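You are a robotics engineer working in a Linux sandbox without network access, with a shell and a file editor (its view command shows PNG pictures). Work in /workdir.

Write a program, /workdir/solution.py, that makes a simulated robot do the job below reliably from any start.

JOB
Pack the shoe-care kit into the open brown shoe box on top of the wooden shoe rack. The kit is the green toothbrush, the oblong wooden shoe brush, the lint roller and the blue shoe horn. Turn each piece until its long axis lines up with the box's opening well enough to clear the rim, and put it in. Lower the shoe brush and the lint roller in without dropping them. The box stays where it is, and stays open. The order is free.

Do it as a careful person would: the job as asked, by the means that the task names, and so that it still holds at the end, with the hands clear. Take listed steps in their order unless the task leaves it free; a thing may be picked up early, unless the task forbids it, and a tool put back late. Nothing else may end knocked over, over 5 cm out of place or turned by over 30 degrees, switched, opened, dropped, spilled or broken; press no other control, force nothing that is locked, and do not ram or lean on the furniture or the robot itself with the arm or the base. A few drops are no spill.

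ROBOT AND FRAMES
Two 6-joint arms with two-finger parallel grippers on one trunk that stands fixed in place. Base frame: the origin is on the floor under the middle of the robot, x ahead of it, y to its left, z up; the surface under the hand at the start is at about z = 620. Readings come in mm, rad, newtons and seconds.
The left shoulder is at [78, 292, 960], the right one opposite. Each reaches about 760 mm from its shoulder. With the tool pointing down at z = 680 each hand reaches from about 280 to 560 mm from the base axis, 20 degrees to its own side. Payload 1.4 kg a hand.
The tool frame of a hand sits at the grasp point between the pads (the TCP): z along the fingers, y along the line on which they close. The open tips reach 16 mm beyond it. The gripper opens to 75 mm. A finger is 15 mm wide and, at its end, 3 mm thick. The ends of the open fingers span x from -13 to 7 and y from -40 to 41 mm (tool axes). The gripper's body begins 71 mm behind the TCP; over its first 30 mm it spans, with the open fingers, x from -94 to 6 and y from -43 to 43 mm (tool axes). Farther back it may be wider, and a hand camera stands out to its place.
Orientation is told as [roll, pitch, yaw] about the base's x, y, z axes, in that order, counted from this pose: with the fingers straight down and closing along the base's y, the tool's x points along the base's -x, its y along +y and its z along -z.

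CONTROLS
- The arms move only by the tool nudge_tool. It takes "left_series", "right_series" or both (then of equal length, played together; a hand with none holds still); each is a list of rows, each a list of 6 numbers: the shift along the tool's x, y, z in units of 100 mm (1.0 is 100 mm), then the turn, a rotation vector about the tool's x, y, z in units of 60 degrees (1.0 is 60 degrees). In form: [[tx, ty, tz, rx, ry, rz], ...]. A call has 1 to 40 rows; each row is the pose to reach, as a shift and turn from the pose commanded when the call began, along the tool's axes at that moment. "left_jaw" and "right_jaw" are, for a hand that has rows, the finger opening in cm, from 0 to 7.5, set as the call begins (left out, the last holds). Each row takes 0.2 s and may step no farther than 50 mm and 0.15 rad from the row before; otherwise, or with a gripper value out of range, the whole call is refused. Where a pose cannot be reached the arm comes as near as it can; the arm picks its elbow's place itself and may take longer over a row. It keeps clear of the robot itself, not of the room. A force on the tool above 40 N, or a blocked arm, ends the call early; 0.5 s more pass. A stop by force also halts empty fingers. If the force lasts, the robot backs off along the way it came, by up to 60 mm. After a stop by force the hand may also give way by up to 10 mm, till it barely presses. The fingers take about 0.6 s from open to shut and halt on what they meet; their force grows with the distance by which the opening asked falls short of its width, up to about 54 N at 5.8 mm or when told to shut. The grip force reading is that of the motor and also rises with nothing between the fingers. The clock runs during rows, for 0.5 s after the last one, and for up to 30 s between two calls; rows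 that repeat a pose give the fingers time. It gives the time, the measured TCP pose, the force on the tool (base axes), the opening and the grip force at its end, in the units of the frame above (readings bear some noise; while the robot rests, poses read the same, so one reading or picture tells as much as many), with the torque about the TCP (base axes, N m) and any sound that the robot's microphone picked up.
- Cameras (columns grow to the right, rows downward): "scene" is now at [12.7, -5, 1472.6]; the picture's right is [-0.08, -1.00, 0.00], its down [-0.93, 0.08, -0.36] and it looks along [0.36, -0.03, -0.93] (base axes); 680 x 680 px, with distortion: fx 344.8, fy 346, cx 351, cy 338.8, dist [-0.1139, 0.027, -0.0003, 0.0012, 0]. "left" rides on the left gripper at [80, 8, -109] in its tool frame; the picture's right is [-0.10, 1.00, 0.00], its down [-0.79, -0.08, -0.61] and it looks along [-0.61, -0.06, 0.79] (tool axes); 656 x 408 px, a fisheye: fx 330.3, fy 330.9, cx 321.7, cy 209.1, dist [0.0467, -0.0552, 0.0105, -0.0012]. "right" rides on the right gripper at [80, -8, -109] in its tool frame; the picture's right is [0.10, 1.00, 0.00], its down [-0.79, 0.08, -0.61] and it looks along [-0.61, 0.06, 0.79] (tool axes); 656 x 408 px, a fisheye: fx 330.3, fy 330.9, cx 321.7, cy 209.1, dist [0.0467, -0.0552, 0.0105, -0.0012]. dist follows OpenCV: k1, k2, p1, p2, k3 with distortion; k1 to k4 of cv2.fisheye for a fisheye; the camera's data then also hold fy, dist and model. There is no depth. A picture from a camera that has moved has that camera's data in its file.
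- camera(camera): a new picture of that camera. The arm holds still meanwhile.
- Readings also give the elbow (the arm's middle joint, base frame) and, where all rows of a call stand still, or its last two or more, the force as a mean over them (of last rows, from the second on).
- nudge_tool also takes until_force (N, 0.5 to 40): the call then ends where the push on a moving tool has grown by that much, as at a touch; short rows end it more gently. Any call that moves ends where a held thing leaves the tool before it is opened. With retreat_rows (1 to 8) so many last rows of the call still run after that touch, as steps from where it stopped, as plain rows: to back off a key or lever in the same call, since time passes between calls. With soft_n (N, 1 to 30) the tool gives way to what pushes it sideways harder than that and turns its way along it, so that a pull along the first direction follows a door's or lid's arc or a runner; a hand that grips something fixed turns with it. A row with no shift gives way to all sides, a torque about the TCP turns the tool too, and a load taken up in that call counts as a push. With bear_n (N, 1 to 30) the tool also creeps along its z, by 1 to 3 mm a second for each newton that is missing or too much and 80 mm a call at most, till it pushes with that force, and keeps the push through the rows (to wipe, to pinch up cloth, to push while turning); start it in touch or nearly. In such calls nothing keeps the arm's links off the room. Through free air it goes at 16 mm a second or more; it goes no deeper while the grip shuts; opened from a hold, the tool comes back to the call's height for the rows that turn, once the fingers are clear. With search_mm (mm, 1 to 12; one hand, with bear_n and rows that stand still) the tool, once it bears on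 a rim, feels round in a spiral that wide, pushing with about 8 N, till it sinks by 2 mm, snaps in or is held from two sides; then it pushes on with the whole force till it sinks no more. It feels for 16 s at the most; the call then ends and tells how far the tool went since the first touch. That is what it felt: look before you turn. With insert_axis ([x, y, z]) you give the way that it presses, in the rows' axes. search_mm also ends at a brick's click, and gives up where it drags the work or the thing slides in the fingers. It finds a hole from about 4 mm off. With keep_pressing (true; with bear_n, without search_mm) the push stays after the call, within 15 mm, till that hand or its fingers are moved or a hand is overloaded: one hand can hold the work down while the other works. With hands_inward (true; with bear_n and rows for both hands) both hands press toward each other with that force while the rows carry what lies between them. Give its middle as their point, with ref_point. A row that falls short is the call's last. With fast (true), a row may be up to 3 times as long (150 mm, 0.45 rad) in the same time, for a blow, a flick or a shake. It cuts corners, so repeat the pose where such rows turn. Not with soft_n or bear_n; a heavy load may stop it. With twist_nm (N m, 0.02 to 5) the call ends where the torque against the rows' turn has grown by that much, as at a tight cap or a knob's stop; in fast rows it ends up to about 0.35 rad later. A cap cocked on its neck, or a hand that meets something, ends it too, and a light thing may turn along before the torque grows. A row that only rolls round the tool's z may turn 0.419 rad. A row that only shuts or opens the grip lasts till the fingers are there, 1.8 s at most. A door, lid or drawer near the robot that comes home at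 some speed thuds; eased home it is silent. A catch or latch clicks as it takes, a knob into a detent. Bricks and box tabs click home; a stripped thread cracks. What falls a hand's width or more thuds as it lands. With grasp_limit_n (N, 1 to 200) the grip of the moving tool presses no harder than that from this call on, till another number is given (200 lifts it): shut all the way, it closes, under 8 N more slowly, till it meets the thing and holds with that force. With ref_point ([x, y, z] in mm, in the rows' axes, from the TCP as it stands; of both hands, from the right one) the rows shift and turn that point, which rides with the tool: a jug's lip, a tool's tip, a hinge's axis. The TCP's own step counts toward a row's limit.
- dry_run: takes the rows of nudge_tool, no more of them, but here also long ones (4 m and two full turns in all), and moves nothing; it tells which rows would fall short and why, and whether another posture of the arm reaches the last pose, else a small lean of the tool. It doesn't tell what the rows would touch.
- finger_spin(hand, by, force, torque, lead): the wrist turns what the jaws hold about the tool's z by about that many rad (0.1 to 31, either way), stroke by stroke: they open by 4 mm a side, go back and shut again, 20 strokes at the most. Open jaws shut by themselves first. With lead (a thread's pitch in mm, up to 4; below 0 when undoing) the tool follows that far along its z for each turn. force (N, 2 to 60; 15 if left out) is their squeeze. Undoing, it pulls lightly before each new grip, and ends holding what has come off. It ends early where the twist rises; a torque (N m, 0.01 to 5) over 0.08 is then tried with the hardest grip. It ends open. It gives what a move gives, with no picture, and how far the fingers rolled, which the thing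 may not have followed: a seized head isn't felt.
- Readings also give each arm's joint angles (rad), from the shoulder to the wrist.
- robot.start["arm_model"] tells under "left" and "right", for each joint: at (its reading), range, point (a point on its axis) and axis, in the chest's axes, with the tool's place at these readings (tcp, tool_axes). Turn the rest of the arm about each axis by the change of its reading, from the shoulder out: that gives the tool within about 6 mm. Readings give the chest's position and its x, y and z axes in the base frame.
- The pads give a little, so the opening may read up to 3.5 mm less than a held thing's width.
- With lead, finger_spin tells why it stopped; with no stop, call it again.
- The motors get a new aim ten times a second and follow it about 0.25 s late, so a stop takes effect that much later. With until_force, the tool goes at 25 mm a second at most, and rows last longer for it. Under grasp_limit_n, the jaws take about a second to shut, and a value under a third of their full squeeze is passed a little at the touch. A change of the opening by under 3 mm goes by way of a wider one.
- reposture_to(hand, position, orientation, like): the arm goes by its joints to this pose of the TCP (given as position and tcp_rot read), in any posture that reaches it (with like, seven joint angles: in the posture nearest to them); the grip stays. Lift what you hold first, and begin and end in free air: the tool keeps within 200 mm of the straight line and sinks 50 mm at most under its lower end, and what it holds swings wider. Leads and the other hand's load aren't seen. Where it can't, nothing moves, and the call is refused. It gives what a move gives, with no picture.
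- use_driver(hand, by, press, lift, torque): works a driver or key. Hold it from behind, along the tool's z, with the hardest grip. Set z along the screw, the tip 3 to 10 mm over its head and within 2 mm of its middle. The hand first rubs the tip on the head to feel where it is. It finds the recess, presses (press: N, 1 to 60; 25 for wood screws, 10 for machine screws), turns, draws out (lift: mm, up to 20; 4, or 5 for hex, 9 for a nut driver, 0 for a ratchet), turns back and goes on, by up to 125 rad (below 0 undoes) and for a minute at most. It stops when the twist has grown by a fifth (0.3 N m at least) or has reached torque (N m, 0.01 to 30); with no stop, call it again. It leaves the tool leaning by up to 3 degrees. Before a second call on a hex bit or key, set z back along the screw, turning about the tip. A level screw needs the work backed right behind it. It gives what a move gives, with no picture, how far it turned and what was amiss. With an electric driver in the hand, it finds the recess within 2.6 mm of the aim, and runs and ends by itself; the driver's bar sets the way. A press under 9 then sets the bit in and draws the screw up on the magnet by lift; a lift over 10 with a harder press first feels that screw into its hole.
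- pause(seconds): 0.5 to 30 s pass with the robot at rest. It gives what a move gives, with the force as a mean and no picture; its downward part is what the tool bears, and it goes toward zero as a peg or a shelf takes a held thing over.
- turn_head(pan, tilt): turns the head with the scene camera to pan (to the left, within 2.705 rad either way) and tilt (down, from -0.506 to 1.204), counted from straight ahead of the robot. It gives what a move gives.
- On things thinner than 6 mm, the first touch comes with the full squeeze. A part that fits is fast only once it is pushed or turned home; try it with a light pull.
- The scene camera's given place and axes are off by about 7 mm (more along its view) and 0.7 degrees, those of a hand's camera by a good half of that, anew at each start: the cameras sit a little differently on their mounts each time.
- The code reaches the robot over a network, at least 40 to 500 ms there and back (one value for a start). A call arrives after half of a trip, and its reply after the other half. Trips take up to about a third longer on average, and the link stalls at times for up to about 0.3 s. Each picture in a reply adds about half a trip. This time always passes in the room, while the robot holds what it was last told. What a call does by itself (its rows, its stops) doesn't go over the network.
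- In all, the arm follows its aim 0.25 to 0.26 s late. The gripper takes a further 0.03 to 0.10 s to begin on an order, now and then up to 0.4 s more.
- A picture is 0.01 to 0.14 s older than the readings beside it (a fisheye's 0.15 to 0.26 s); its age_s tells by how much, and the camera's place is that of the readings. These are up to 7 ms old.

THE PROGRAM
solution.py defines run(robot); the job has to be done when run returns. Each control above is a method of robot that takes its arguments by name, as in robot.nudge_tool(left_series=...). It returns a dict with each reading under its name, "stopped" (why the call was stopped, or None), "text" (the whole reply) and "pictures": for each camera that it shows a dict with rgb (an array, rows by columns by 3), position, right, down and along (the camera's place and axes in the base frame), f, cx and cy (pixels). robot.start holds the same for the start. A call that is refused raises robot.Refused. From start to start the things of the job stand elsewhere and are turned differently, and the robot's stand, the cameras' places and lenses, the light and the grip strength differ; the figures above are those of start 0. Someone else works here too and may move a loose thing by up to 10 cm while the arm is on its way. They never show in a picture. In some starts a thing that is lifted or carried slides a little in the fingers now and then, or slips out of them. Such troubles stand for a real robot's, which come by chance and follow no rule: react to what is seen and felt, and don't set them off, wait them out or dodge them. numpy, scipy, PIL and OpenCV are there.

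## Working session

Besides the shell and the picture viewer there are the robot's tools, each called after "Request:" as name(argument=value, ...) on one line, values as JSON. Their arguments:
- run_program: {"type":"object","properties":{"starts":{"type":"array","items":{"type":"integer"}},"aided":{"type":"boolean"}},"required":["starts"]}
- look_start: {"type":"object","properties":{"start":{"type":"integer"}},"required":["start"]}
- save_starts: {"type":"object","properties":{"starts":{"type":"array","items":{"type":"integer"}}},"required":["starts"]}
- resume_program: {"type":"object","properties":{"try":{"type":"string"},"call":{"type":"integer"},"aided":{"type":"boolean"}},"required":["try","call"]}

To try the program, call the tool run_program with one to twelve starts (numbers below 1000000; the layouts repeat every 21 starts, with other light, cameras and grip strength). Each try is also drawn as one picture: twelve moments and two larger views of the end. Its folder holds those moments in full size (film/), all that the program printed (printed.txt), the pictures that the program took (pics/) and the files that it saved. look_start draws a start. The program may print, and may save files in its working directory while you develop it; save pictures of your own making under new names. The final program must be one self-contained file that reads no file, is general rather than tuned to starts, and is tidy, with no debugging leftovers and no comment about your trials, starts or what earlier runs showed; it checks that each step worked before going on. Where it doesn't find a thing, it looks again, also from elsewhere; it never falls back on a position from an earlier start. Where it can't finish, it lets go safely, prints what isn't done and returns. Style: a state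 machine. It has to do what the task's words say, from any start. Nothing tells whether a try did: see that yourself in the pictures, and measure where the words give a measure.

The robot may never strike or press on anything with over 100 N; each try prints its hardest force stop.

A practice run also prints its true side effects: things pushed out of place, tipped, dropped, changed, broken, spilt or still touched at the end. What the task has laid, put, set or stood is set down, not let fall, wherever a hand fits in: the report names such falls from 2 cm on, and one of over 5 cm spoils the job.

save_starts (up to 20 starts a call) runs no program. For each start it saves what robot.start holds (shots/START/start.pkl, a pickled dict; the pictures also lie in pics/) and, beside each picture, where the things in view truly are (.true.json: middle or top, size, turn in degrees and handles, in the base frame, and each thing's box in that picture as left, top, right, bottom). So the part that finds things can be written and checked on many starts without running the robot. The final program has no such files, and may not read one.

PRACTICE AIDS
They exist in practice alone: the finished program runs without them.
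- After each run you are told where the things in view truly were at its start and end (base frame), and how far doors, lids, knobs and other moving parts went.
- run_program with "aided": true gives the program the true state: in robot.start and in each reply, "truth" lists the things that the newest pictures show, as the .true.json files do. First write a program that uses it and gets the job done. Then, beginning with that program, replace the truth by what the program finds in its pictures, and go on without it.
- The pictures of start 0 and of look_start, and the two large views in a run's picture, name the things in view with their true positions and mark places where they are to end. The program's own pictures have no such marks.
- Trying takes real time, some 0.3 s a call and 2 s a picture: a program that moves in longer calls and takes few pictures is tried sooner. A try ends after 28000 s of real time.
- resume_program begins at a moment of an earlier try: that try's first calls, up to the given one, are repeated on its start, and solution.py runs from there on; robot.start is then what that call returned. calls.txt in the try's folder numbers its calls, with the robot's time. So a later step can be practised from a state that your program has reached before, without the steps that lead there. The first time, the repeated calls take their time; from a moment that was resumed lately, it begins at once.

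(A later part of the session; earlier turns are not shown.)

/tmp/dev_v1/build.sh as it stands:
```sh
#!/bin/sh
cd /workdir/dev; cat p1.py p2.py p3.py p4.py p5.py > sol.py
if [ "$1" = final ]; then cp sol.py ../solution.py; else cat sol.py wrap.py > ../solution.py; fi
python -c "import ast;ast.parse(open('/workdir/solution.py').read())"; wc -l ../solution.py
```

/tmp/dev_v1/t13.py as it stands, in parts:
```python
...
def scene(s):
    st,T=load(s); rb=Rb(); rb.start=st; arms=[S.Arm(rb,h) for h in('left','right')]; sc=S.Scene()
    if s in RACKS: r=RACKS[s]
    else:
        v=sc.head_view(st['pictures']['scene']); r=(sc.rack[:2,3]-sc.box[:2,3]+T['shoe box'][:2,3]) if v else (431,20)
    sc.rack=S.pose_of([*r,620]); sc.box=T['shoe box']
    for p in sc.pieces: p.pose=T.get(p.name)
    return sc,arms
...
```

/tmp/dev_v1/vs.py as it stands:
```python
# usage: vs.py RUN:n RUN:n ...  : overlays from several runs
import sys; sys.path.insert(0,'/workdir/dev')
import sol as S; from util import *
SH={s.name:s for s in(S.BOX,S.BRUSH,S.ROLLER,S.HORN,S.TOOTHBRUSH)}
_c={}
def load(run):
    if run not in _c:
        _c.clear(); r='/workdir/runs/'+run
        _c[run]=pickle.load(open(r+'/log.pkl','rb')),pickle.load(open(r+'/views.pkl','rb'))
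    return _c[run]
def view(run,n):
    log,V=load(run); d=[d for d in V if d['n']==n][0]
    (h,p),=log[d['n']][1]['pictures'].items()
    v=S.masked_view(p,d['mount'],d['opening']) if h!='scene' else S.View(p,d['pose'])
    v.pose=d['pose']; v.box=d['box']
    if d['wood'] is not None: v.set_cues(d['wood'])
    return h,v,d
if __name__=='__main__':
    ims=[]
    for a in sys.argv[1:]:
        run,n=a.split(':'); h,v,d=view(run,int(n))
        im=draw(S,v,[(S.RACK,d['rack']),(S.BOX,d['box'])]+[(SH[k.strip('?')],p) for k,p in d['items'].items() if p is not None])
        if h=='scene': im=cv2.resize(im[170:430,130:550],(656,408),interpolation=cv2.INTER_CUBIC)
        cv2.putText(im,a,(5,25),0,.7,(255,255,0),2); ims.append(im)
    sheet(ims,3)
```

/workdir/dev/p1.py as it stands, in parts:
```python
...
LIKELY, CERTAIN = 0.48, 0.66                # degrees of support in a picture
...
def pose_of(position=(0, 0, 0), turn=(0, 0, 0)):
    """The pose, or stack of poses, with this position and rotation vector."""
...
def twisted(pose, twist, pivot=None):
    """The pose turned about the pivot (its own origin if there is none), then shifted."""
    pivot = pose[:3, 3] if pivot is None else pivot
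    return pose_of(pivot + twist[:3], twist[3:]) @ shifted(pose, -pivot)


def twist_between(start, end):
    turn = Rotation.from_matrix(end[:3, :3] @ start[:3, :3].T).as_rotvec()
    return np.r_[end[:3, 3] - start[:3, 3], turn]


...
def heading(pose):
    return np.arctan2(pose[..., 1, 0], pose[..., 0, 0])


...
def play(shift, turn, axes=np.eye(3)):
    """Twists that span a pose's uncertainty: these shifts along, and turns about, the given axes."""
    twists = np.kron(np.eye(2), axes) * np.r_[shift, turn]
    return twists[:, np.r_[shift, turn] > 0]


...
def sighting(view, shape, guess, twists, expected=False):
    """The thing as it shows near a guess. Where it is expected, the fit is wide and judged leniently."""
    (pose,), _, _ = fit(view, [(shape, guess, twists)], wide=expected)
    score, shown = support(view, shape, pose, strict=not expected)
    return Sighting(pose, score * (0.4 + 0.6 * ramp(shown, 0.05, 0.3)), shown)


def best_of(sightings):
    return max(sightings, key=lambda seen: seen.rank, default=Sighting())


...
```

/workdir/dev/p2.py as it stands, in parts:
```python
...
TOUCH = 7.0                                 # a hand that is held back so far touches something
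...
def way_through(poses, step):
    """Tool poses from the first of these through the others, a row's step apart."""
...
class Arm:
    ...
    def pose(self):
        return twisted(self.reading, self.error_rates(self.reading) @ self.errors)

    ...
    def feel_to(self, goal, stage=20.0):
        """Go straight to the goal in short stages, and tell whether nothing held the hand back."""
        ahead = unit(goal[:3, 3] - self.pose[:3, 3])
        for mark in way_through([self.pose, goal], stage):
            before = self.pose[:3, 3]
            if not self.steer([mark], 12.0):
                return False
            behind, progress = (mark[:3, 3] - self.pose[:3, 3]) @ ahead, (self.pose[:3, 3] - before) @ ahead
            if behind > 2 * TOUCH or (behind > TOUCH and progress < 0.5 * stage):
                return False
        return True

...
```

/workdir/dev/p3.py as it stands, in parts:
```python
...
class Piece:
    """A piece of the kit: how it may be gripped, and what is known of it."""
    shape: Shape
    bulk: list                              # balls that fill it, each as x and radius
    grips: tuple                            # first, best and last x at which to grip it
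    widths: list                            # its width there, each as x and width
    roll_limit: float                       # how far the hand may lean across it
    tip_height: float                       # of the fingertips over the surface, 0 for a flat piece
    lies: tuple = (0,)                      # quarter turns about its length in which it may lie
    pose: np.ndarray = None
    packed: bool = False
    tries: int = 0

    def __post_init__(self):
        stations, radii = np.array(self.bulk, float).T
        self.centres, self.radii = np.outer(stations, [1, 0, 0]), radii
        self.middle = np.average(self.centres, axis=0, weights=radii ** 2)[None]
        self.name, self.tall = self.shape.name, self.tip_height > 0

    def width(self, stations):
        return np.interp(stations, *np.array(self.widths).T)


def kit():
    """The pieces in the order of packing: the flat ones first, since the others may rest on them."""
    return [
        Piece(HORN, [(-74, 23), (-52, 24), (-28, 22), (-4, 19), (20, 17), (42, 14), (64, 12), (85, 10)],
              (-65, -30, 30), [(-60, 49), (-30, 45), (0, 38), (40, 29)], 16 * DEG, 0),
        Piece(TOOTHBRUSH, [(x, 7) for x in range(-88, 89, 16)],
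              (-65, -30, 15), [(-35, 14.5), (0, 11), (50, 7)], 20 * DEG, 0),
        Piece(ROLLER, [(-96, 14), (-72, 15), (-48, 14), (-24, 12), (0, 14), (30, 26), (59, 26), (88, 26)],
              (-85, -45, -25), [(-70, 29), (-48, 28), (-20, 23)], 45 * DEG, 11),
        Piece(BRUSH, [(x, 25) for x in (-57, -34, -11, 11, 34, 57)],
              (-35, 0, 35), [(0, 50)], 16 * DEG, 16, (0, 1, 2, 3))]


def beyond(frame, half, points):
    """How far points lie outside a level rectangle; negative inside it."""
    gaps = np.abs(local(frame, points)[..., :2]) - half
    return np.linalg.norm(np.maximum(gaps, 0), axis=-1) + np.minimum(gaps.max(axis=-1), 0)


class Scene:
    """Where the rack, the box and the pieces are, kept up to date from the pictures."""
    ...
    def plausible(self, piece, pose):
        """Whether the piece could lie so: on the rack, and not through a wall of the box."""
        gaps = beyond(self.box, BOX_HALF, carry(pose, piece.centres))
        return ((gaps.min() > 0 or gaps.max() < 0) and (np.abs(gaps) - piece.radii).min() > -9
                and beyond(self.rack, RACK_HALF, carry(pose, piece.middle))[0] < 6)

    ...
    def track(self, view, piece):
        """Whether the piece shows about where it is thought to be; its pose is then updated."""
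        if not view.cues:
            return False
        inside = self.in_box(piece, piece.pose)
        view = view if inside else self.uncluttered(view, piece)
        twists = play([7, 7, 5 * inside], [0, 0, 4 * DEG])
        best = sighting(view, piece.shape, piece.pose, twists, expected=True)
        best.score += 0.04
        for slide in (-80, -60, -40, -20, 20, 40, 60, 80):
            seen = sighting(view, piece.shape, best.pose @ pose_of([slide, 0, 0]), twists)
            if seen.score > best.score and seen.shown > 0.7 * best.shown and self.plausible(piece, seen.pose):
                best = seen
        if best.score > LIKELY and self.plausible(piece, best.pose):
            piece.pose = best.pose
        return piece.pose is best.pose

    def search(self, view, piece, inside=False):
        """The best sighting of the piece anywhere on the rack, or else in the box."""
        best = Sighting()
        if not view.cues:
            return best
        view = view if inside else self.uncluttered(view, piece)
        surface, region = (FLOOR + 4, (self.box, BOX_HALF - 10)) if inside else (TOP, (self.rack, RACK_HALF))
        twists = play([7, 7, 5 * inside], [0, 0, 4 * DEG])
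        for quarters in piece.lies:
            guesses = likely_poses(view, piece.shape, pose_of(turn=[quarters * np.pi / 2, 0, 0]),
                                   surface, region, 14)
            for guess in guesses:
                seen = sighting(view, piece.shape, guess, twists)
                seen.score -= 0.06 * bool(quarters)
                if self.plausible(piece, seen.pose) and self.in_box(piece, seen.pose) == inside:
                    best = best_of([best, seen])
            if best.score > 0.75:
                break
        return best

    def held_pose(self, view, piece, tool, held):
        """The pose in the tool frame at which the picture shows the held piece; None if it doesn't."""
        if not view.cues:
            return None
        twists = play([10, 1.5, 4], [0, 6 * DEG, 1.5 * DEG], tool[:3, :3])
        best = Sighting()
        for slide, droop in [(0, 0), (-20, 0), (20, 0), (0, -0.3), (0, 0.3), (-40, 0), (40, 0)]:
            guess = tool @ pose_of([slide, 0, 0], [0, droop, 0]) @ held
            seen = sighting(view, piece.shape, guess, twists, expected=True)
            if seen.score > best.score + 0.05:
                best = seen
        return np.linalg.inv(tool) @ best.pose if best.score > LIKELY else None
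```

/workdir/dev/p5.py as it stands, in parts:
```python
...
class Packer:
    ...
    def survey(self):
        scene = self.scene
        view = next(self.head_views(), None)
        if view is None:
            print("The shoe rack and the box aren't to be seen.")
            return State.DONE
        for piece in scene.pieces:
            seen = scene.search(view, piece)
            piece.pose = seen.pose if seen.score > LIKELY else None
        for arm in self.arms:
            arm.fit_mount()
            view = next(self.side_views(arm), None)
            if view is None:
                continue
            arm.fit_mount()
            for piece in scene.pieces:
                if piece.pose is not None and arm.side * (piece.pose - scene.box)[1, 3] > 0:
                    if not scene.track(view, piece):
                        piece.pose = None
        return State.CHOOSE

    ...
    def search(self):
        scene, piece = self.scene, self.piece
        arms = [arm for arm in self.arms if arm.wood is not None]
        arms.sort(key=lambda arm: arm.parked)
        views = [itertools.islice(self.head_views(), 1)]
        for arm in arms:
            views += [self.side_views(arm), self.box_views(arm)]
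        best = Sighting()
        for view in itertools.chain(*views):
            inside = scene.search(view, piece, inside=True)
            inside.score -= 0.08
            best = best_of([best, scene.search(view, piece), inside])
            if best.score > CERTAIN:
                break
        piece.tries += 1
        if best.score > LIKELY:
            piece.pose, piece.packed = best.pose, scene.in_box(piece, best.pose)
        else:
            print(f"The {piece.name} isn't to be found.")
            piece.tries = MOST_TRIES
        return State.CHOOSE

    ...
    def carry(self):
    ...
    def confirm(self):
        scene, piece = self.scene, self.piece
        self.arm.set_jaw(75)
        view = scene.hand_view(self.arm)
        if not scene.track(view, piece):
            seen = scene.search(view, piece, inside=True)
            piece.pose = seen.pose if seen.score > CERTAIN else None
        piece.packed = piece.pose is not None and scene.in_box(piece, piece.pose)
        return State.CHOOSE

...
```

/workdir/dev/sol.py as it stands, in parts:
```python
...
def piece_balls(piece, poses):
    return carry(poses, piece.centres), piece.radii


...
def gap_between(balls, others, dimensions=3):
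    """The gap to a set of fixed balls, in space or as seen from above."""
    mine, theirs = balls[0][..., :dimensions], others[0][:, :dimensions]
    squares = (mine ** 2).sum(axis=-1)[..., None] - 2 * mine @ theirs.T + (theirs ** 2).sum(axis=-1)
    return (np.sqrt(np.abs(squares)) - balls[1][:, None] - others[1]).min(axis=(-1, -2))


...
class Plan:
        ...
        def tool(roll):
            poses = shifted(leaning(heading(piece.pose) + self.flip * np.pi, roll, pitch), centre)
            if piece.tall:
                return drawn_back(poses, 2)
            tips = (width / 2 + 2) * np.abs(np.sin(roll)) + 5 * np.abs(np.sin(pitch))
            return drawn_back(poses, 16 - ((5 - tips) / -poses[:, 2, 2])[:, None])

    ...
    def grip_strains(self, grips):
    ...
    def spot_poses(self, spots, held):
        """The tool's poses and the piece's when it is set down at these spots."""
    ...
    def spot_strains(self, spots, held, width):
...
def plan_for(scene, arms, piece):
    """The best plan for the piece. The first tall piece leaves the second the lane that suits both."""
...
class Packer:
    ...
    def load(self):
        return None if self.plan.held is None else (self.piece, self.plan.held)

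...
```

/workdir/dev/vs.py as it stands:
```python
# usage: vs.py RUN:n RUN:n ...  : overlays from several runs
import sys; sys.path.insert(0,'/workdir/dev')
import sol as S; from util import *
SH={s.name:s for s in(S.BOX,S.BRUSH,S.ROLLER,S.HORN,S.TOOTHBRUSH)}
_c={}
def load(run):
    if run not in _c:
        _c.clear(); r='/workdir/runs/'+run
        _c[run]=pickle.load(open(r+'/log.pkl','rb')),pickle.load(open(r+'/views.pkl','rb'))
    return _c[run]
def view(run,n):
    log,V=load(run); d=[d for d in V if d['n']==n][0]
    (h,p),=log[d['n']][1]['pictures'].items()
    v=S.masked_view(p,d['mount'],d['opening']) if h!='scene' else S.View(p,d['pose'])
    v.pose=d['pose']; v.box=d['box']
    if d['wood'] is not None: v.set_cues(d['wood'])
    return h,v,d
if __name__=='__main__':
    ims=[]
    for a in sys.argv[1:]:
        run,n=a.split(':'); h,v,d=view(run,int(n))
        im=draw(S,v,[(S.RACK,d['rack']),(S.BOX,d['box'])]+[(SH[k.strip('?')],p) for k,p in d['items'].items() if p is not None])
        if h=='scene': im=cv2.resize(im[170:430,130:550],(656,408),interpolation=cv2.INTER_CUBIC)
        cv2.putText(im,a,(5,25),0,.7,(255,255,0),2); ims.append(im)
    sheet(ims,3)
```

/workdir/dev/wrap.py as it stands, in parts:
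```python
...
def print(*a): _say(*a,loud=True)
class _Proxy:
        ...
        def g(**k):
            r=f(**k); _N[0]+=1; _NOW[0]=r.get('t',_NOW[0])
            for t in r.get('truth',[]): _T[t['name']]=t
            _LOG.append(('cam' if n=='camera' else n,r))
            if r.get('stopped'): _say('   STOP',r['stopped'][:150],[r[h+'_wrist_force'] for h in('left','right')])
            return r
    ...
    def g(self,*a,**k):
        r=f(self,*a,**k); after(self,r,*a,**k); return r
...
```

```bash
cd /workdir/dev; cat > t27.py <<'E'
import sys; from t26 import *
from multiprocessing import Pool
DEG=S.DEG
P={p.name:p for p in S.kit()}
def held_pose(view,piece,tool,held,var):
    twists = S.play([10, 1.5, 4], [0, 6 * DEG, 1.5 * DEG], tool[:3, :3])
    res=[]
    for slide, droop in [(0, 0), (-20, 0), (20, 0), (0, -0.3), (0, 0.3), (-40, 0), (40, 0)]:
        guess = tool @ S.pose_of([slide, 0, 0], [0, droop, 0]) @ held
        seen = S.sighting(view, piece.shape, guess, twists, expected=True)
        res.append((seen.score,seen.shown,seen.pose))
    return res
def job(o):
    v=mk(o); piece=P[o['name']]; tool=o['d']['tool']
    bias={'shoe horn':2,'toothbrush':-3,'lint roller':-2,'shoe brush':0}[o['name']]
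    true=o['d']['items'][o['name']]@S.pose_of([-o['e'][0]+bias if abs(o['e'][0])>15 else 0,0,0])
    out={}
    for var in (['A','B'] if o['name']=='shoe brush' else ['A']):
        if var=='B': v.cues['block']=v.cues['brown']
        for slide,droop in[(0,0),(25,0),(-25,0),(0,.25)]:
            held=S.pose_of([slide,0,0],[0,droop,0])@np.linalg.inv(tool)@true
            out[var,slide,droop]=[(s,sh,S.twist_between(np.linalg.inv(tool)@true,np.linalg.inv(tool)@p),S.twist_between(held,np.linalg.inv(tool)@p)) for s,sh,p in held_pose(v,piece,tool,held,var)]
    return o['run'],o['n'],o['name'],out
if __name__=='__main__':
    cv2.setNumThreads(1)
    sel=[o for i,o in enumerate(H) if o['name']=='shoe brush' or i%2==0]
    with Pool(2) as p: R=p.map(job,sel)
    pickle.dump(R,open('/tmp/t27.pkl','wb'))
E
time OMP_NUM_THREADS=1 python t27.py
cat > t28.py <<'E'
import pickle,numpy as np
R=pickle.load(open('/tmp/t27.pkl','rb'))
def pick_a(res):
    b=None;bs=0
    for r in res:
        if r[0]>bs+0.05: b=r;bs=r[0]
    return b
def mk(k,kd): return lambda res:max(res,key=lambda r:r[0]-k*abs(r[3][0])-kd*abs(r[3][4]))
for name in('shoe horn','toothbrush','lint roller','shoe brush'):
  for var in 'AB':
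    for lab,f in[('cur',pick_a),('k.001',mk(.001,.1)),('k.002',mk(.002,.2)),('k.003',mk(.003,.3))]:
        line=''
        for case in[(0,0),(25,0),(-25,0),(0,.25)]:
            E=[f(o[(var,)+case]) for run,n,nm,o in R if nm==name and (var,)+case in o]
            if not E: continue
            e=np.array([x[2] for x in E]); line+=' | %s bad %2d/%d droopbad %2d min %.2f'%(case,(abs(e[:,0])>12).sum(),len(e),(abs(e[:,4])>.14).sum(),min(x[0] for x in E))
        if line: print(name[-6:],var,lab,line)
E
python t28.py
```

```text
e horn A cur  | (0, 0) bad  0/50 droopbad  0 min 0.76 | (25, 0) bad  0/50 droopbad  0 min 0.76 | (-25, 0) bad  0/50 droopbad  0 min 0.76 | (0, 0.25) bad  0/50 droopbad  0 min 0.76
e horn A k.001  | (0, 0) bad  0/50 droopbad  0 min 0.76 | (25, 0) bad  0/50 droopbad  0 min 0.76 | (-25, 0) bad  0/50 droopbad  0 min 0.76 | (0, 0.25) bad  0/50 droopbad  0 min 0.76
e horn A k.002  | (0, 0) bad  0/50 droopbad  0 min 0.76 | (25, 0) bad  0/50 droopbad  0 min 0.76 | (-25, 0) bad  0/50 droopbad  0 min 0.76 | (0, 0.25) bad  0/50 droopbad  0 min 0.76
e horn A k.003  | (0, 0) bad  0/50 droopbad  0 min 0.76 | (25, 0) bad  0/50 droopbad  0 min 0.76 | (-25, 0) bad  0/50 droopbad  0 min 0.76 | (0, 0.25) bad  0/50 droopbad  0 min 0.76
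hbrush A cur  | (0, 0) bad  0/42 droopbad  0 min 0.69 | (25, 0) bad  0/42 droopbad  0 min 0.69 | (-25, 0) bad  0/42 droopbad  0 min 0.69 | (0, 0.25) bad  0/42 droopbad  6 min 0.68
hbrush A k.001  | (0, 0) bad  0/42 droopbad  0 min 0.69 | (25, 0) bad  0/42 droopbad  0 min 0.70 | (-25, 0) bad  0/42 droopbad  0 min 0.69 | (0, 0.25) bad  0/42 droopbad  0 min 0.68
hbrush A k.002  | (0, 0) bad  0/42 droopbad  0 min 0.69 | (25, 0) bad  0/42 droopbad  0 min 0.70 | (-25, 0) bad  0/42 droopbad  0 min 0.69 | (0, 0.25) bad  0/42 droopbad  3 min 0.68
hbrush A k.003  | (0, 0) bad  0/42 droopbad  0 min 0.69 | (25, 0) bad  0/42 droopbad  0 min 0.70 | (-25, 0) bad  0/42 droopbad  0 min 0.69 | (0, 0.25) bad  0/42 droopbad  7 min 0.68
roller A cur  | (0, 0) bad  0/47 droopbad  3 min 0.56 | (25, 0) bad  0/47 droopbad  0 min 0.55 | (-25, 0) bad  0/47 droopbad  0 min 0.54 | (0, 0.25) bad  0/47 droopbad  7 min 0.55
roller A k.001  | (0, 0) bad  0/47 droopbad  7 min 0.57 | (25, 0) bad  0/47 droopbad  3 min 0.55 | (-25, 0) bad  0/47 droopbad  0 min 0.56 | (0, 0.25) bad  0/47 droopbad  7 min 0.55
roller A k.002  | (0, 0) bad  0/47 droopbad  4 min 0.57 | (25, 0) bad  0/47 droopbad  1 min 0.55 | (-25, 0) bad  0/47 droopbad  0 min 0.56 | (0, 0.25) bad  0/47 droopbad  7 min 0.55
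roller A k.003  | (0, 0) bad  0/47 droopbad  3 min 0.57 | (25, 0) bad  0/47 droopbad  1 min 0.55 | (-25, 0) bad  0/47 droopbad  0 min 0.56 | (0, 0.25) bad  0/47 droopbad  9 min 0.55
 brush A cur  | (0, 0) bad  1/93 droopbad  0 min 0.61 | (25, 0) bad  6/93 droopbad  0 min 0.56 | (-25, 0) bad  0/93 droopbad  1 min 0.58 | (0, 0.25) bad  1/93 droopbad  0 min 0.61
 brush A k.001  | (0, 0) bad  1/93 droopbad  0 min 0.61 | (25, 0) bad  4/93 droopbad  0 min 0.56 | (-25, 0) bad  0/93 droopbad  1 min 0.61 | (0, 0.25) bad  1/93 droopbad  1 min 0.61
 brush A k.002  | (0, 0) bad  0/93 droopbad  0 min 0.61 | (25, 0) bad  2/93 droopbad  0 min 0.56 | (-25, 0) bad  0/93 droopbad  1 min 0.61 | (0, 0.25) bad  0/93 droopbad  1 min 0.61
 brush A k.003  | (0, 0) bad  0/93 droopbad  0 min 0.61 | (25, 0) bad  3/93 droopbad  0 min 0.56 | (-25, 0) bad  0/93 droopbad  1 min 0.61 | (0, 0.25) bad  0/93 droopbad  1 min 0.61
 brush B cur  | (0, 0) bad  0/93 droopbad  0 min 0.73 | (25, 0) bad  3/93 droopbad  0 min 0.73 | (-25, 0) bad  0/93 droopbad  1 min 0.73 | (0, 0.25) bad  0/93 droopbad  0 min 0.74
 brush B k.001  | (0, 0) bad  0/93 droopbad  0 min 0.74 | (25, 0) bad  0/93 droopbad  0 min 0.73 | (-25, 0) bad  0/93 droopbad  2 min 0.74 | (0, 0.25) bad  0/93 droopbad  0 min 0.74
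 brush B k.002  | (0, 0) bad  0/93 droopbad  0 min 0.74 | (25, 0) bad  0/93 droopbad  0 min 0.73 | (-25, 0) bad  0/93 droopbad  1 min 0.74 | (0, 0.25) bad  0/93 droopbad  0 min 0.74
 brush B k.003  | (0, 0) bad  0/93 droopbad  0 min 0.74 | (25, 0) bad  2/93 droopbad  0 min 0.73 | (-25, 0) bad  0/93 droopbad  0 min 0.74 | (0, 0.25) bad  0/93 droopbad  0 min 0.74
real	1m31.694s
user	2m54.833s
sys	0m0.810s
```

```bash
cd /workdir/dev; cat t13.py; echo ------; cat t24.py; cat util.py
```

```text
import sol as S; from util import *
import json,time,sys
class Rb: pass
def load(s):
    st=pickle.load(open(f'../shots/{s}/start.pkl','rb')); T={}
    for k in (s,s+21,s-21):
      for f in glob.glob(f'../shots/{k}/pics/*.true.json'):
        for t in json.load(open(f))['things']:
            if t['name'] in NAMES: T.setdefault(t['name'],true_pose(S,t))
    return st,T
RACKS={0:(431,-25),10:(481,-30),11:(481,20),12:(481,20),16:(431,70)}
def scene(s):
    st,T=load(s); rb=Rb(); rb.start=st; arms=[S.Arm(rb,h) for h in('left','right')]; sc=S.Scene()
    if s in RACKS: r=RACKS[s]
    else:
        v=sc.head_view(st['pictures']['scene']); r=(sc.rack[:2,3]-sc.box[:2,3]+T['shoe box'][:2,3]) if v else (431,20)
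    sc.rack=S.pose_of([*r,620]); sc.box=T['shoe box']
    for p in sc.pieces: p.pose=T.get(p.name)
    return sc,arms
def show(pl):
    g,sp=pl.grip,pl.spot
    a,held,w=pl.grip_strains(g[None]); b=pl.spot_strains(sp[None],held,w)
    print('  %-11s %s lane %2d cost %.1f strain %.2f | u %4.0f roll %3.0f pitch %3.0f room %2.0f | %4.0f %4.0f turn %3.0f roll %3.0f slope %2.0f'%(pl.piece.name,pl.arm.name[0],pl.lane,pl.cost,pl.strain,g[0],*np.degrees(g[1:3]),g[3],*sp[:2],*np.degrees(sp[2:])),*([np.ravel(a).round(1),np.ravel(b).round(1)] if pl.strain>.85 else []))
    return held
if __name__=='__main__':
  for s in range(int(sys.argv[1]),21,2):
    sc,arms=scene(s); t0=time.time(); print(s,'rack',sc.rack[:2,3].round(),'box',sc.box[:2,3],np.degrees(S.heading(sc.box)).round())
    for p in sc.pieces:
        if p.pose is None: print('  missing',p.name); continue
        pl=S.plan_for(sc,arms,p); held=show(pl)
        p.pose=pl.spot_poses(pl.spot[None],held)[1][0]; p.packed=True
    print('  %.0f s'%(time.time()-t0))
------
# inside search: present vs absent, strict or not
from vs import *
import os
res={}
for run in sorted(os.listdir('../runs')):
    if not run.startswith(('010','011')): continue
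    log,V=load(run); tr=open('../runs/'+run+'/trace.txt').read().split('\n')
    ns=[int(tr[i+3].split()[0][1:]) for i,l in enumerate(tr) if 'CONFIRM' in l]
    for n in ns[1:]+[V[-1]['n']]:
        try: h,v,d=view(run,n)
        except IndexError: continue
        sc=S.Scene(); sc.rack,sc.box=d['rack'],d['box']
        T=d.get('truth') or [x for x in V if 'truth' in x][-1]['truth']
        for t in log[n][1].get('truth',[]): T[t['name']]=t
        off=d['box'][:2,3]-T['shoe box']['centre'][:2]
        for p in sc.pieces[2:]:
            c=np.array(T[p.name]['centre']); ins=S.beyond(sc.box,S.BOX_HALF,c)<0
            seen=sc.search(v,p,True)
            if seen.pose is None: continue
            e=np.linalg.norm(seen.pose[:2,3]-off-c[:2]); len_=S.support(v,p.shape,seen.pose)[0]
            res.setdefault((p.name,'scene' if h=='scene' else 'hand','in' if ins else 'absent'),[]).append('%.2f/%.2f%s'%(seen.score,len_,'!%d'%e if ins and e>22 else ''))
for k in sorted(res): print(k,sorted(res[k]))
import pickle,glob,numpy as np,cv2
np.set_printoptions(suppress=True,linewidth=170,precision=2)
def draw(S,view,items,gain=None):
    im=view.picture['rgb']; im=np.clip(im*(gain or 105/im.mean()),0,255).astype(np.uint8).copy()
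    im[view.free<.5]=im[view.free<.5]//2+np.uint8([40,0,40])
    for sh,pose in items:
        for u in S.outline(view,sh,pose).pixels: im[int(round(u[1])),int(round(u[0]))]=(0,255,0)
    return im
def sheet(ims,cols,path='/tmp/a.png',scale=1):
    h=max(i.shape[0] for i in ims);w=max(i.shape[1] for i in ims);rows=-(-len(ims)//cols); o=np.zeros((rows*h,cols*w,3),np.uint8)
    for k,i in enumerate(ims): o[k//cols*h:k//cols*h+i.shape[0],k%cols*w:k%cols*w+i.shape[1]]=i
    if scale!=1: o=cv2.resize(o,None,fx=scale,fy=scale,interpolation=cv2.INTER_AREA if scale<1 else cv2.INTER_CUBIC)
    cv2.imwrite(path,o[...,::-1])
def read_pose(S,r,h):
    p=S.pose_of(r[h+'_position']); p[:3,:3]=S.Rotation.from_euler('xyz',r[h+'_tcp_rot']).as_matrix(); return p@S.FINGERS_DOWN
def true_pose(S,t):
    c=list(t['centre'])
    if t['name']=='shoe box': c[2]=620
    return S.pose_of(c,[0,0,np.radians(t['yaw']+(90 if t['name']=='shoe horn' else 0))])
def pics(path):
    log=pickle.load(open(path,'rb')); out=[]
    for tag,r in log:
        if tag=='cam':
            (h,p),=r['pictures'].items(); out.append((h,p,last))
        elif isinstance(r,dict) and 'left_position' in r: last=r
    return log[0][1],out
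NAMES=('shoe box','shoe brush','lint roller','shoe horn','toothbrush')
def truths(S,path):
    T={}
    for tag,r in pickle.load(open(path,'rb')):
        for t in (r.get('truth',[]) if isinstance(r,dict) else []):
            if t['name'] in NAMES and t['name'] not in T: T[t['name']]=true_pose(S,t)
    return T
def perr(S,a,b,per=360):
    e=S.twist_between(b,a); return np.r_[e[:2],(np.degrees(e[5])+per/2)%per-per/2].round().astype(int)
```

```bash
cd /workdir/dev; cat > t24.py <<'E'
# inside search: present vs absent
from vs import *
import os
from multiprocessing import Pool
def job(run):
    res=[]
    log,V=load(run); tr=open('../runs/'+run+'/trace.txt').read().split('\n')
    ns=[int(tr[i+3].split()[0][1:]) for i,l in enumerate(tr) if 'CONFIRM' in l]
    for n in ns+[V[-1]['n']]:
        try: h,v,d=view(run,n)
        except IndexError: continue
        sc=S.Scene(); sc.rack,sc.box=d['rack'],d['box']
        T=dict(d.get('truth') or [x for x in V if 'truth' in x][-1]['truth'])
        for t in log[n][1].get('truth',[]): T[t['name']]=t
        off=d['box'][:2,3]-T['shoe box']['centre'][:2]
        for p in sc.pieces:
            c=np.array(T[p.name]['centre']); ins=S.beyond(sc.box,S.BOX_HALF,c)<0
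            p.lies=(0,)
            seen=sc.search(v,p,True)
            if seen.pose is None: continue
            e=np.linalg.norm(seen.pose[:2,3]-off-c[:2])
            res.append(((p.name,'scene' if h=='scene' else 'hand','in' if ins else 'absent'),'%.2f%s'%(seen.score,'!' if ins and e>25 else ''),run,n))
    return res
if __name__=='__main__':
    cv2.setNumThreads(1)
    runs=[r for r in sorted(os.listdir('../runs')) if r.startswith(('010','012'))]
    with Pool(2) as p: R=sum(p.map(job,runs,1),[])
    pickle.dump(R,open('/tmp/t24.pkl','wb'))
    for k in sorted({r[0] for r in R}): print(k,' '.join(sorted(r[1] for r in R if r[0]==k)))
E
time OMP_NUM_THREADS=1 python t24.py
```

```text
('lint roller', 'hand', 'absent') 0.04 0.05 0.05 0.06 0.06 0.06 0.06 0.06 0.07 0.07 0.07 0.07 0.08 0.08 0.09 0.09 0.09 0.09 0.10 0.12 0.13 0.15 0.17 0.18 0.18 0.19 0.20 0.20 0.20 0.22 0.22 0.25
('lint roller', 'hand', 'in') 0.08! 0.15 0.17 0.19! 0.21! 0.25 0.31 0.33 0.41 0.44 0.46 0.47 0.51 0.51 0.56 0.57 0.59 0.65 0.72 0.73 0.73 0.76 0.77 0.81 0.82 0.82 0.83 0.83 0.83 0.84 0.85 0.88
('lint roller', 'scene', 'in') 0.52 0.53 0.61 0.63 0.74 0.74 0.74 0.75 0.78 0.78 0.80 0.83 0.85 0.85 0.85 0.90
('shoe brush', 'hand', 'absent') 0.39 0.39 0.41 0.44 0.46 0.47 0.47 0.47 0.48 0.49 0.49 0.51 0.51 0.51 0.51 0.51 0.52 0.52 0.52 0.53 0.53 0.53 0.54 0.54 0.54 0.55 0.55 0.56 0.57 0.57 0.58 0.58 0.58 0.59 0.59 0.60 0.60 0.63 0.63 0.63 0.63 0.65 0.65 0.65 0.65 0.66 0.66 0.68
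('shoe brush', 'hand', 'in') 0.58 0.59! 0.85 0.86 0.88 0.88 0.88 0.88 0.89 0.90 0.91 0.91 0.92 0.93 0.93 0.94
('shoe brush', 'scene', 'in') 0.77 0.83 0.85 0.89 0.90 0.91 0.91 0.91 0.92 0.93 0.93 0.93 0.94 0.94 0.94 0.94
('shoe horn', 'hand', 'in') 0.05! 0.07! 0.14! 0.18! 0.19! 0.24! 0.28! 0.35 0.38 0.41 0.47 0.51 0.54 0.55 0.57 0.58 0.61 0.65 0.67 0.67 0.69 0.69! 0.77 0.80 0.85 0.86 0.87 0.88 0.89 0.89 0.90 0.91 0.91 0.91 0.92 0.92 0.92 0.92 0.92 0.92 0.92 0.92 0.92 0.92 0.92 0.92 0.92 0.92 0.93 0.93 0.93 0.93 0.93 0.93 0.93 0.93 0.93 0.93 0.93 0.93 0.93 0.93 0.94 0.94
('shoe horn', 'scene', 'in') 0.15 0.23 0.25 0.29! 0.30! 0.38 0.42 0.44 0.47 0.48 0.49 0.53 0.58! 0.62 0.76 0.76
('toothbrush', 'hand', 'absent') 0.05 0.05 0.05 0.05 0.06 0.06 0.07 0.07 0.08 0.08 0.08 0.09 0.09 0.09 0.12 0.14
('toothbrush', 'hand', 'in') 0.06! 0.10! 0.10! 0.10! 0.11! 0.13! 0.13! 0.16! 0.18! 0.22! 0.26! 0.40 0.41! 0.42 0.50 0.50! 0.51! 0.52 0.53! 0.54 0.56 0.62 0.70! 0.78 0.80! 0.82 0.83 0.83 0.84 0.85 0.86! 0.87 0.88 0.88 0.90 0.90 0.90 0.90 0.90 0.90 0.91 0.91 0.91 0.91 0.91 0.91 0.92 0.92
('toothbrush', 'scene', 'in') 0.11! 0.12! 0.12! 0.12! 0.12! 0.12! 0.12! 0.16! 0.16! 0.34! 0.43 0.48 0.48 0.49 0.79 0.81
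real	1m18.964s
user	2m35.448s
sys	0m0.578s
```

```bash
cd /workdir/dev; python - <<'E'
import pickle,os
R=pickle.load(open('/tmp/t24.pkl','rb'))
L=[(r[1],r[2],r[3]) for r in R if r[0]==('lint roller','hand','in') and r[1]<'0.45']+[(r[1],r[2],r[3]) for r in R if r[0]==('shoe brush','hand','in') and r[1]<'0.7']
print(L)
os.system('python vs.py '+' '.join('%s:%d'%l[1:] for l in L))
E
```

```text
[('0.41', '010_start0', 156), ('0.31', '010_start1', 130), ('0.33', '010_start4', 130), ('0.19!', '012_start10', 155), ('0.21!', '012_start18', 156), ('0.15', '012_start18', 198), ('0.17', '012_start19', 153), ('0.25', '012_start2', 202), ('0.08!', '012_start25', 166), ('0.44', '012_start25', 208), ('0.59!', '012_start25', 208), ('0.58', '012_start28', 198)]
```

View /tmp/a.png

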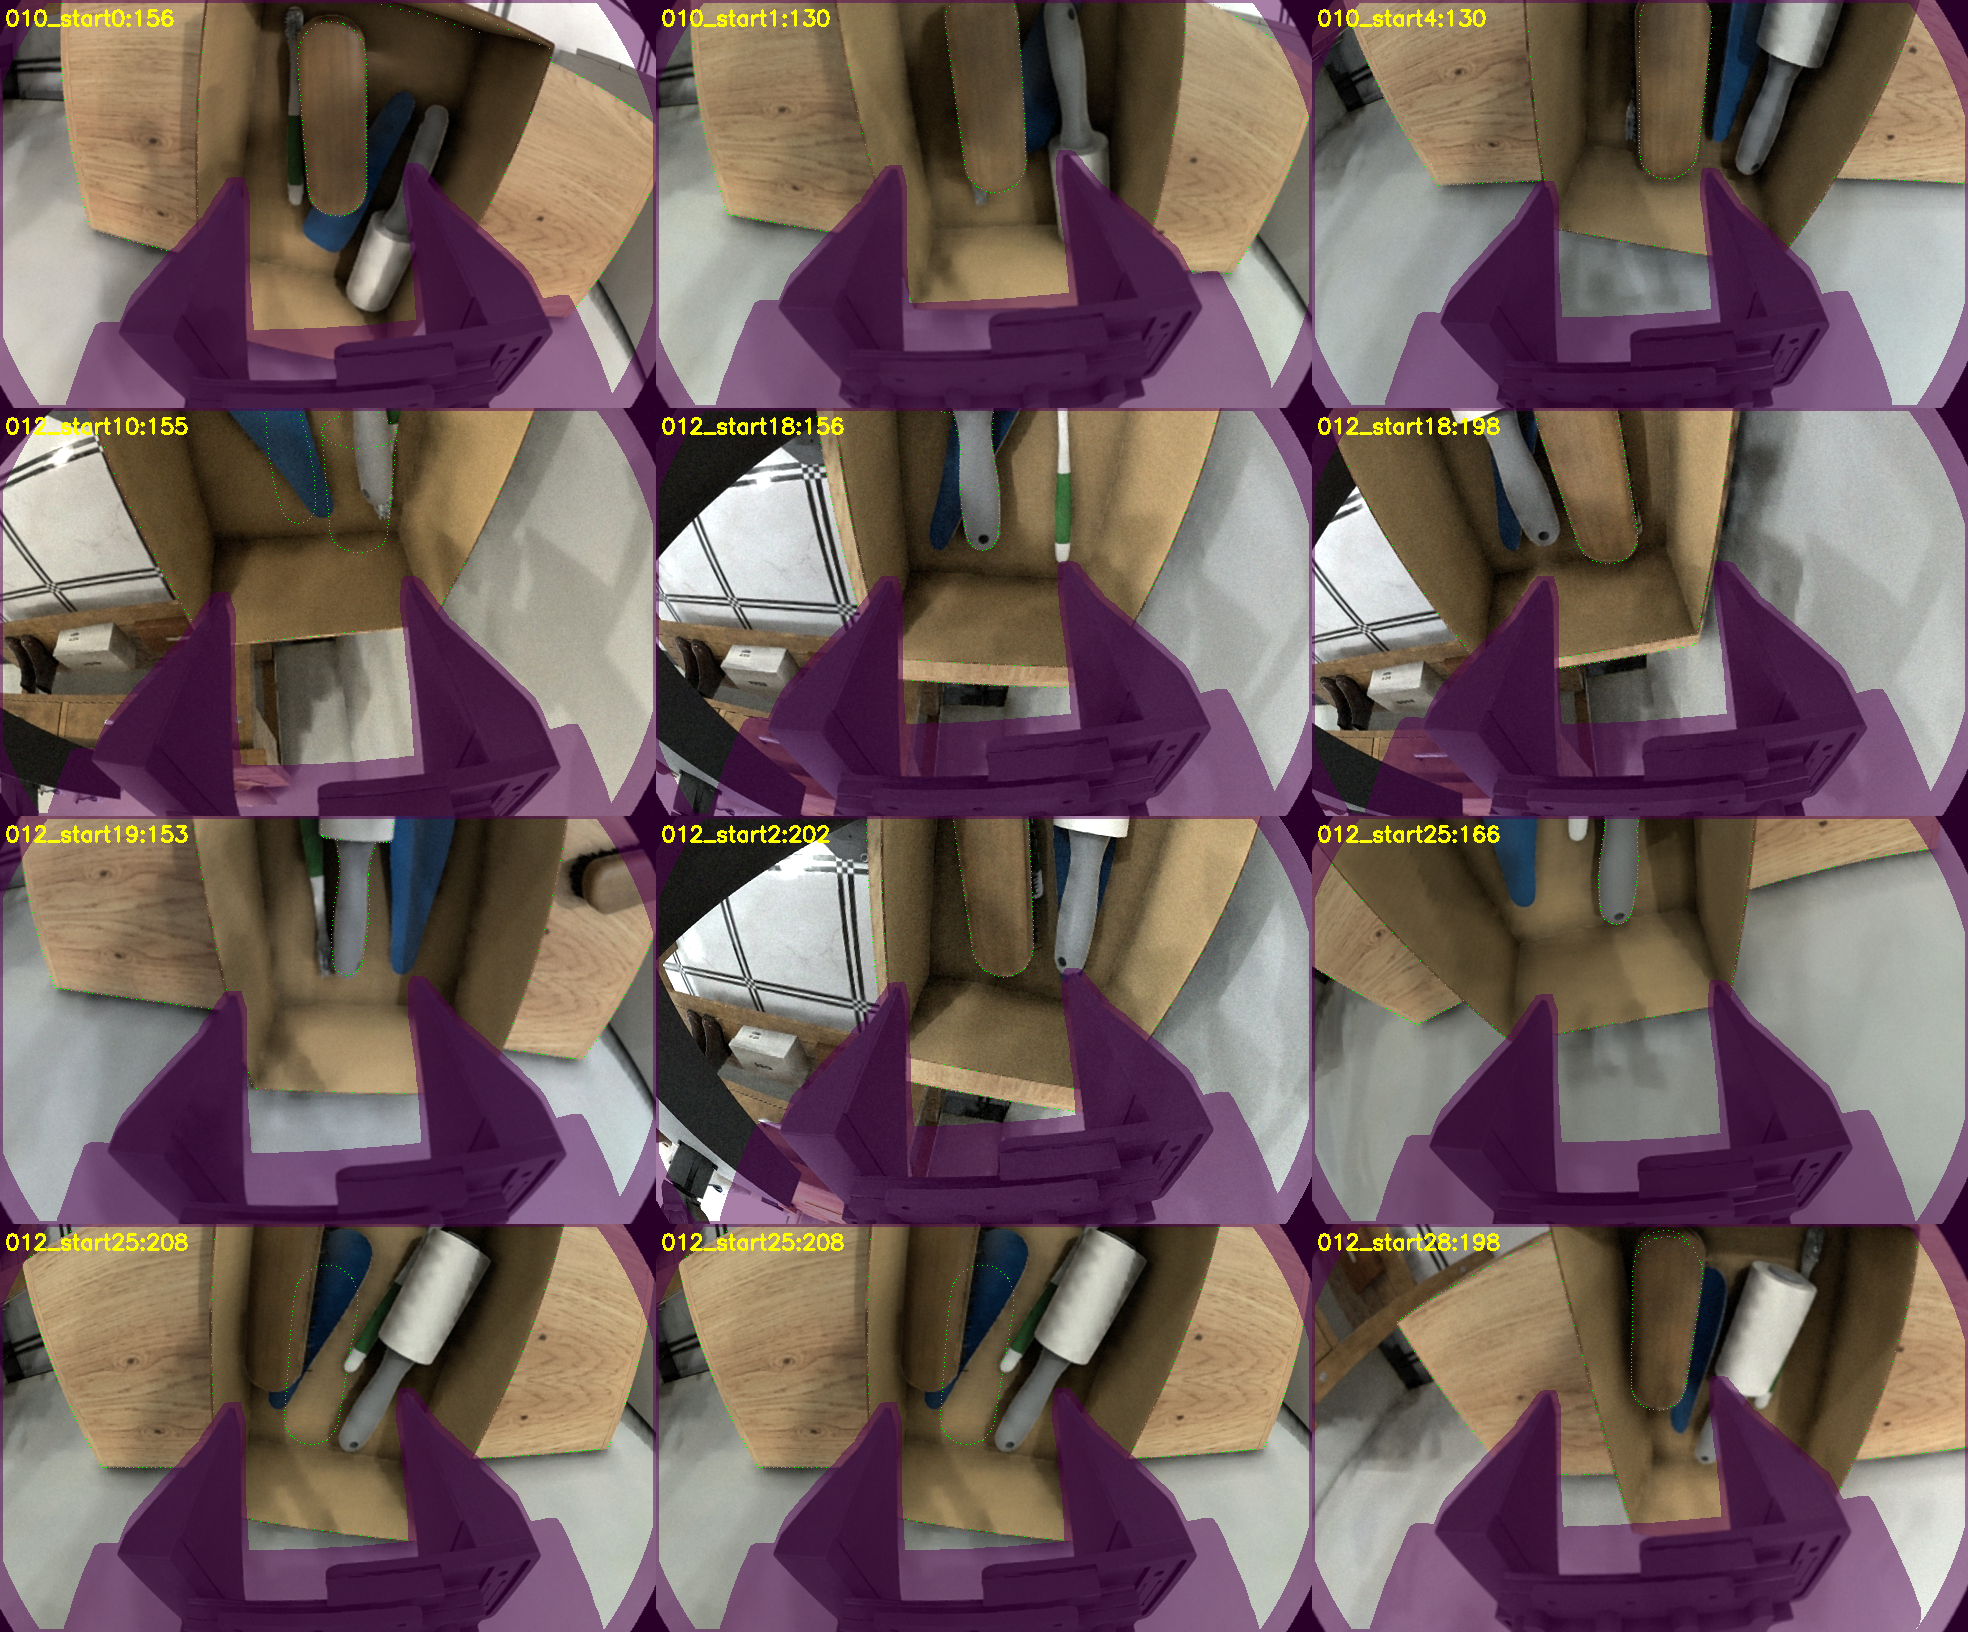

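```bash
cd /workdir/dev; grep -h -A3 CONFIRM ../runs/01[0-2]*/trace.txt | grep "track" | awk '{print $4,$5,$6}' | sort | uniq -c | grep -v "\[" ; grep -h -A3 CONFIRM ../runs/01[0-2]*/trace.txt | grep "track shoe brush" | sed 's/.*\] \(0\.[0-9]*\/[0-9.]*\).*/\1/' | sort | tr '\n' ' '
python - <<'E'
import re
def sub(f,a,b):
    s=open(f).read(); assert s.count(a)==1,(f,a,s.count(a)); open(f,'w').write(s.replace(a,b))
sub('p3.py','''    lies: tuple = (0,)                      # quarter turns about its length in which it may lie
''','''    lies: tuple = (0,)                      # quarter turns about its length in which it may lie
    mimicry: float = 0.0                    # support that the bare cardboard may lend its outline
''')
sub('p3.py','''16 * DEG, 16, (0, 1, 2, 3))]''','''16 * DEG, 16, (0, 1, 2, 3), 0.27)]''')
sub('p3.py','''        if best.score > LIKELY and self.plausible(piece, best.pose):''','''        if best.score - inside * piece.mimicry > LIKELY and self.plausible(piece, best.pose):''')
sub('p3.py','''            if best.score > 0.75:
                break
        return best
''','''            if best.score > 0.75:
                break
        best.score -= inside * piece.mimicry
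        return best
''')
s=open('p3.py').read(); i=s.index('    def held_pose')
open('p3.py','w').write(s[:i]+'''    def held_pose(self, view, piece, tool, held):
        """The pose in the tool frame at which the picture shows the held piece; None if it doesn't."""
        if not view.cues:
            return None
        view.cues["block"] = view.cues["brown"]         # the hand's shadow may make it very dark
        twists = play([10, 1.5, 4], [0, 6 * DEG, 1.5 * DEG], tool[:3, :3])

        def merit(seen):
            change = np.abs(twist_between(held, np.linalg.inv(tool) @ seen.pose))
            return seen.score - 0.002 * change[0] - 0.2 * change[4]

        for slips in ([(0, 0), (-20, 0), (20, 0), (0, -0.3), (0, 0.3), (-40, 0), (40, 0)],
                      itertools.product((-25, 0, 25), (-1.2, -0.9, -0.6, 0.6, 0.9, 1.2))):
            guesses = [tool @ pose_of([slide, 0, 0], [0, droop, 0]) @ held for slide, droop in slips]
            best = max((sighting(view, piece.shape, guess, twists, True) for guess in guesses), key=merit)
            if best.score > LIKELY:
                return np.linalg.inv(tool) @ best.pose
        return None
''')
sub('p2.py','''        for mark in way_through([self.pose, goal], stage):''','''        for number, mark in enumerate(way_through([self.pose, goal], stage)):''')
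sub('p2.py','''(behind > TOUCH and progress < 0.5 * stage):''','''(number > 0 and behind > TOUCH and progress < 0.5 * stage):''')
sub('p5.py','''            inside = scene.search(view, piece, inside=True)
            inside.score -= 0.08
            best = best_of([best, scene.search(view, piece), inside])
            if best.score > CERTAIN:
                break
''','''            best = best_of([best, scene.search(view, piece)])
            if best.score > CERTAIN:
                break
            inside = scene.search(view, piece, inside=True)
            if inside.score > LIKELY:
                best = inside
                break
''')
sub('p5.py','''            piece.pose = seen.pose if seen.score > CERTAIN else None
        piece.packed''','''            piece.pose = seen.pose if seen.score > LIKELY else None
        piece.packed''')
E
./build.sh
cat > t29.py <<'E'
# planner feasibility for randomly moved pieces
from t13 import *
from multiprocessing import Pool
def job(a):
    s,k=a; rng=np.random.default_rng(s*100+k); sc,arms=scene(s)
    if any(p.pose is None for p in sc.pieces): return None
    i=k%4; p=sc.pieces[i]; p0=p.pose
    for _ in range(300):
        d,ang=rng.uniform(45,100),rng.uniform(0,6.283)
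        pose=S.twisted(p0,np.r_[d*np.cos(ang),d*np.sin(ang),0,0,0,rng.uniform(-.4,.4)])
        pts=S.carry(pose,p.shape.points)
        if S.beyond(sc.rack,S.RACK_HALF,pts).max()>0 or S.beyond(sc.box,S.BOX_HALF,pts).min()<8: continue
        if min(S.gap_between(S.piece_balls(p,pose),S.piece_balls(o,o.pose),2) for o in sc.pieces if o is not p)<5: continue
        break
    else: return None
    p.pose=pose; out=[]
    while True:
        waiting=[q for q in sc.pieces if not q.packed]
        if not waiting: break
        plans=[]
        for q in waiting:
            plans.append(S.plan_for(sc,arms,q))
            if plans[-1].strain<1: break
        pl=min(plans,key=lambda x:x.strain); g,sp=pl.grip,pl.spot
        a,held,w=pl.grip_strains(g[None]); b=pl.spot_strains(sp[None],held,w)
        out.append((pl.piece.name,round(float(pl.strain),2))+((np.ravel(a).round(1).tolist(),np.ravel(b).round(1).tolist()) if pl.strain>1 else ()))
        pl.piece.pose=pl.spot_poses(pl.spot[None],held)[1][0]; pl.piece.packed=True
    r=(s,k,p.name,pose[:2,3].round().tolist(),round(np.degrees(S.heading(pose))),round(S.beyond(sc.box,S.BOX_HALF,pts).min()),max(o[1] for o in out),out)
    print(*r,flush=True); return r
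if __name__=='__main__':
    cv2.setNumThreads(1)
    with Pool(2) as P: R=P.map(job,[(s,k) for k in range(int(sys.argv[1]),int(sys.argv[2])) for s in range(21)],1)
E
(OMP_NUM_THREADS=1 OPENBLAS_NUM_THREADS=1 timeout 560 python t29.py 0 8 > /tmp/t29.txt 2>&1); wc -l /tmp/t29.txt; awk '/\[\(/' /tmp/t29.txt | grep -E " (1\.[0-9]+|[2-9]\.[0-9]+) \[\(" | cut -c1-420
```

```text
1672 ../solution.py
124 /tmp/t29.txt
8 0 shoe horn [470.0, -167.0] -113 24 1.86 [('shoe horn', 0.61), ('toothbrush', 0.29), ('shoe brush', 0.36), ('lint roller', 1.86, [1.0, 0.6, 0.2, 0.2, 0.0, 1.9, 0.0, 0.0], [0.1, 0.0, 0.1, 0.3, 0.0, 0.0, 0.0, 0.4, 0.2, 0.0, 0.3])]
12 0 shoe horn [609.0, -222.0] -92 44 1.3 [('toothbrush', 0.21), ('lint roller', 0.29), ('shoe brush', 0.29), ('shoe horn', 1.3, [0.3, 1.3, 0.5, 0.1, 0.0, 1.0, 0.0], [0.6, 0.1, 0.2, 0.3, 0.1, 0.0, 0.9, 0.1, 0.2, 0.0, 0.4, 1.0, 0.1])]
3 1 toothbrush [517.0, -227.0] -47 22 1.0 [('shoe horn', 0.32), ('toothbrush', 1.0), ('lint roller', 0.71), ('shoe brush', 0.47)]
8 1 toothbrush [314.0, -259.0] 23 179 1.89 [('shoe horn', 0.98), ('toothbrush', 0.21), ('shoe brush', 0.44), ('lint roller', 1.89, [1.0, 0.7, 0.1, 0.1, 0.0, 1.9, 0.0, 0.3], [0.0, 0.0, 0.1, 0.1, 0.0, 0.0, 0.1, 0.3, 0.4, 0.0, 0.0])]
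15 1 toothbrush [569.0, -228.0] 91 38 1.27 [('shoe horn', 0.23), ('lint roller', 0.39), ('shoe brush', 0.3), ('toothbrush', 1.27, [0.2, 1.3, 0.3, 0.4, 0.0, 1.0, 0.0], [0.4, 0.1, 0.3, 0.3, 0.0, 0.0, 0.9, 0.0, 0.1, 0.5, 0.5, 0.0, 0.0])]
17 1 toothbrush [541.0, -304.0] 91 26 1.0 [('shoe horn', 0.22), ('lint roller', 0.2), ('toothbrush', 1.0), ('shoe brush', 0.47)]
20 1 toothbrush [494.0, -233.0] -69 9 1.0 [('shoe horn', 0.3), ('toothbrush', 1.0), ('lint roller', 0.58), ('shoe brush', 0.48)]
8 3 shoe brush [424.0, 279.0] 32 70 1.87 [('shoe horn', 0.98), ('toothbrush', 0.21), ('shoe brush', 0.39), ('lint roller', 1.87, [1.0, 0.6, 0.4, 0.2, 0.0, 1.9, 0.0, 0.0], [0.0, 0.0, 0.0, 0.3, 0.0, 0.0, 0.0, 0.2, 0.0, 0.0, 0.0])]
8 4 shoe horn [468.0, -195.0] -115 53 1.87 [('shoe horn', 0.61), ('toothbrush', 0.21), ('shoe brush', 0.42), ('lint roller', 1.87, [1.0, 0.6, 0.2, 0.2, 0.0, 1.9, 0.0, 0.4], [0.0, 0.0, 0.2, 0.2, 0.0, 0.0, 0.1, 0.1, 0.4, 0.1, 0.0])]
12 4 shoe horn [590.0, -194.0] -84 16 1.0 [('toothbrush', 0.21), ('shoe horn', 1.0), ('lint roller', 0.26), ('shoe brush', 0.47)]
18 4 shoe horn [550.0, -227.0] 89 21 1.17 [('toothbrush', 0.23), ('lint roller', 0.3), ('shoe brush', 0.25), ('shoe horn', 1.17, [0.0, 1.2, 0.2, 0.4, 0.0, 1.0, 0.0], [0.4, 0.8, 0.7, 0.3, 0.2, 0.0, 1.0, 0.1, 0.0, 0.0, 0.0, 1.0, 0.1])]
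8 5 toothbrush [366.0, -279.0] 20 197 1.87 [('shoe horn', 0.92), ('toothbrush', 0.24), ('shoe brush', 0.33), ('lint roller', 1.87, [1.0, 0.6, 0.2, 0.2, 0.0, 1.9, 0.0, 0.4], [0.0, 0.0, 0.2, 0.1, 0.0, 0.0, 0.2, 0.2, 0.4, 0.0, 0.0])]
```

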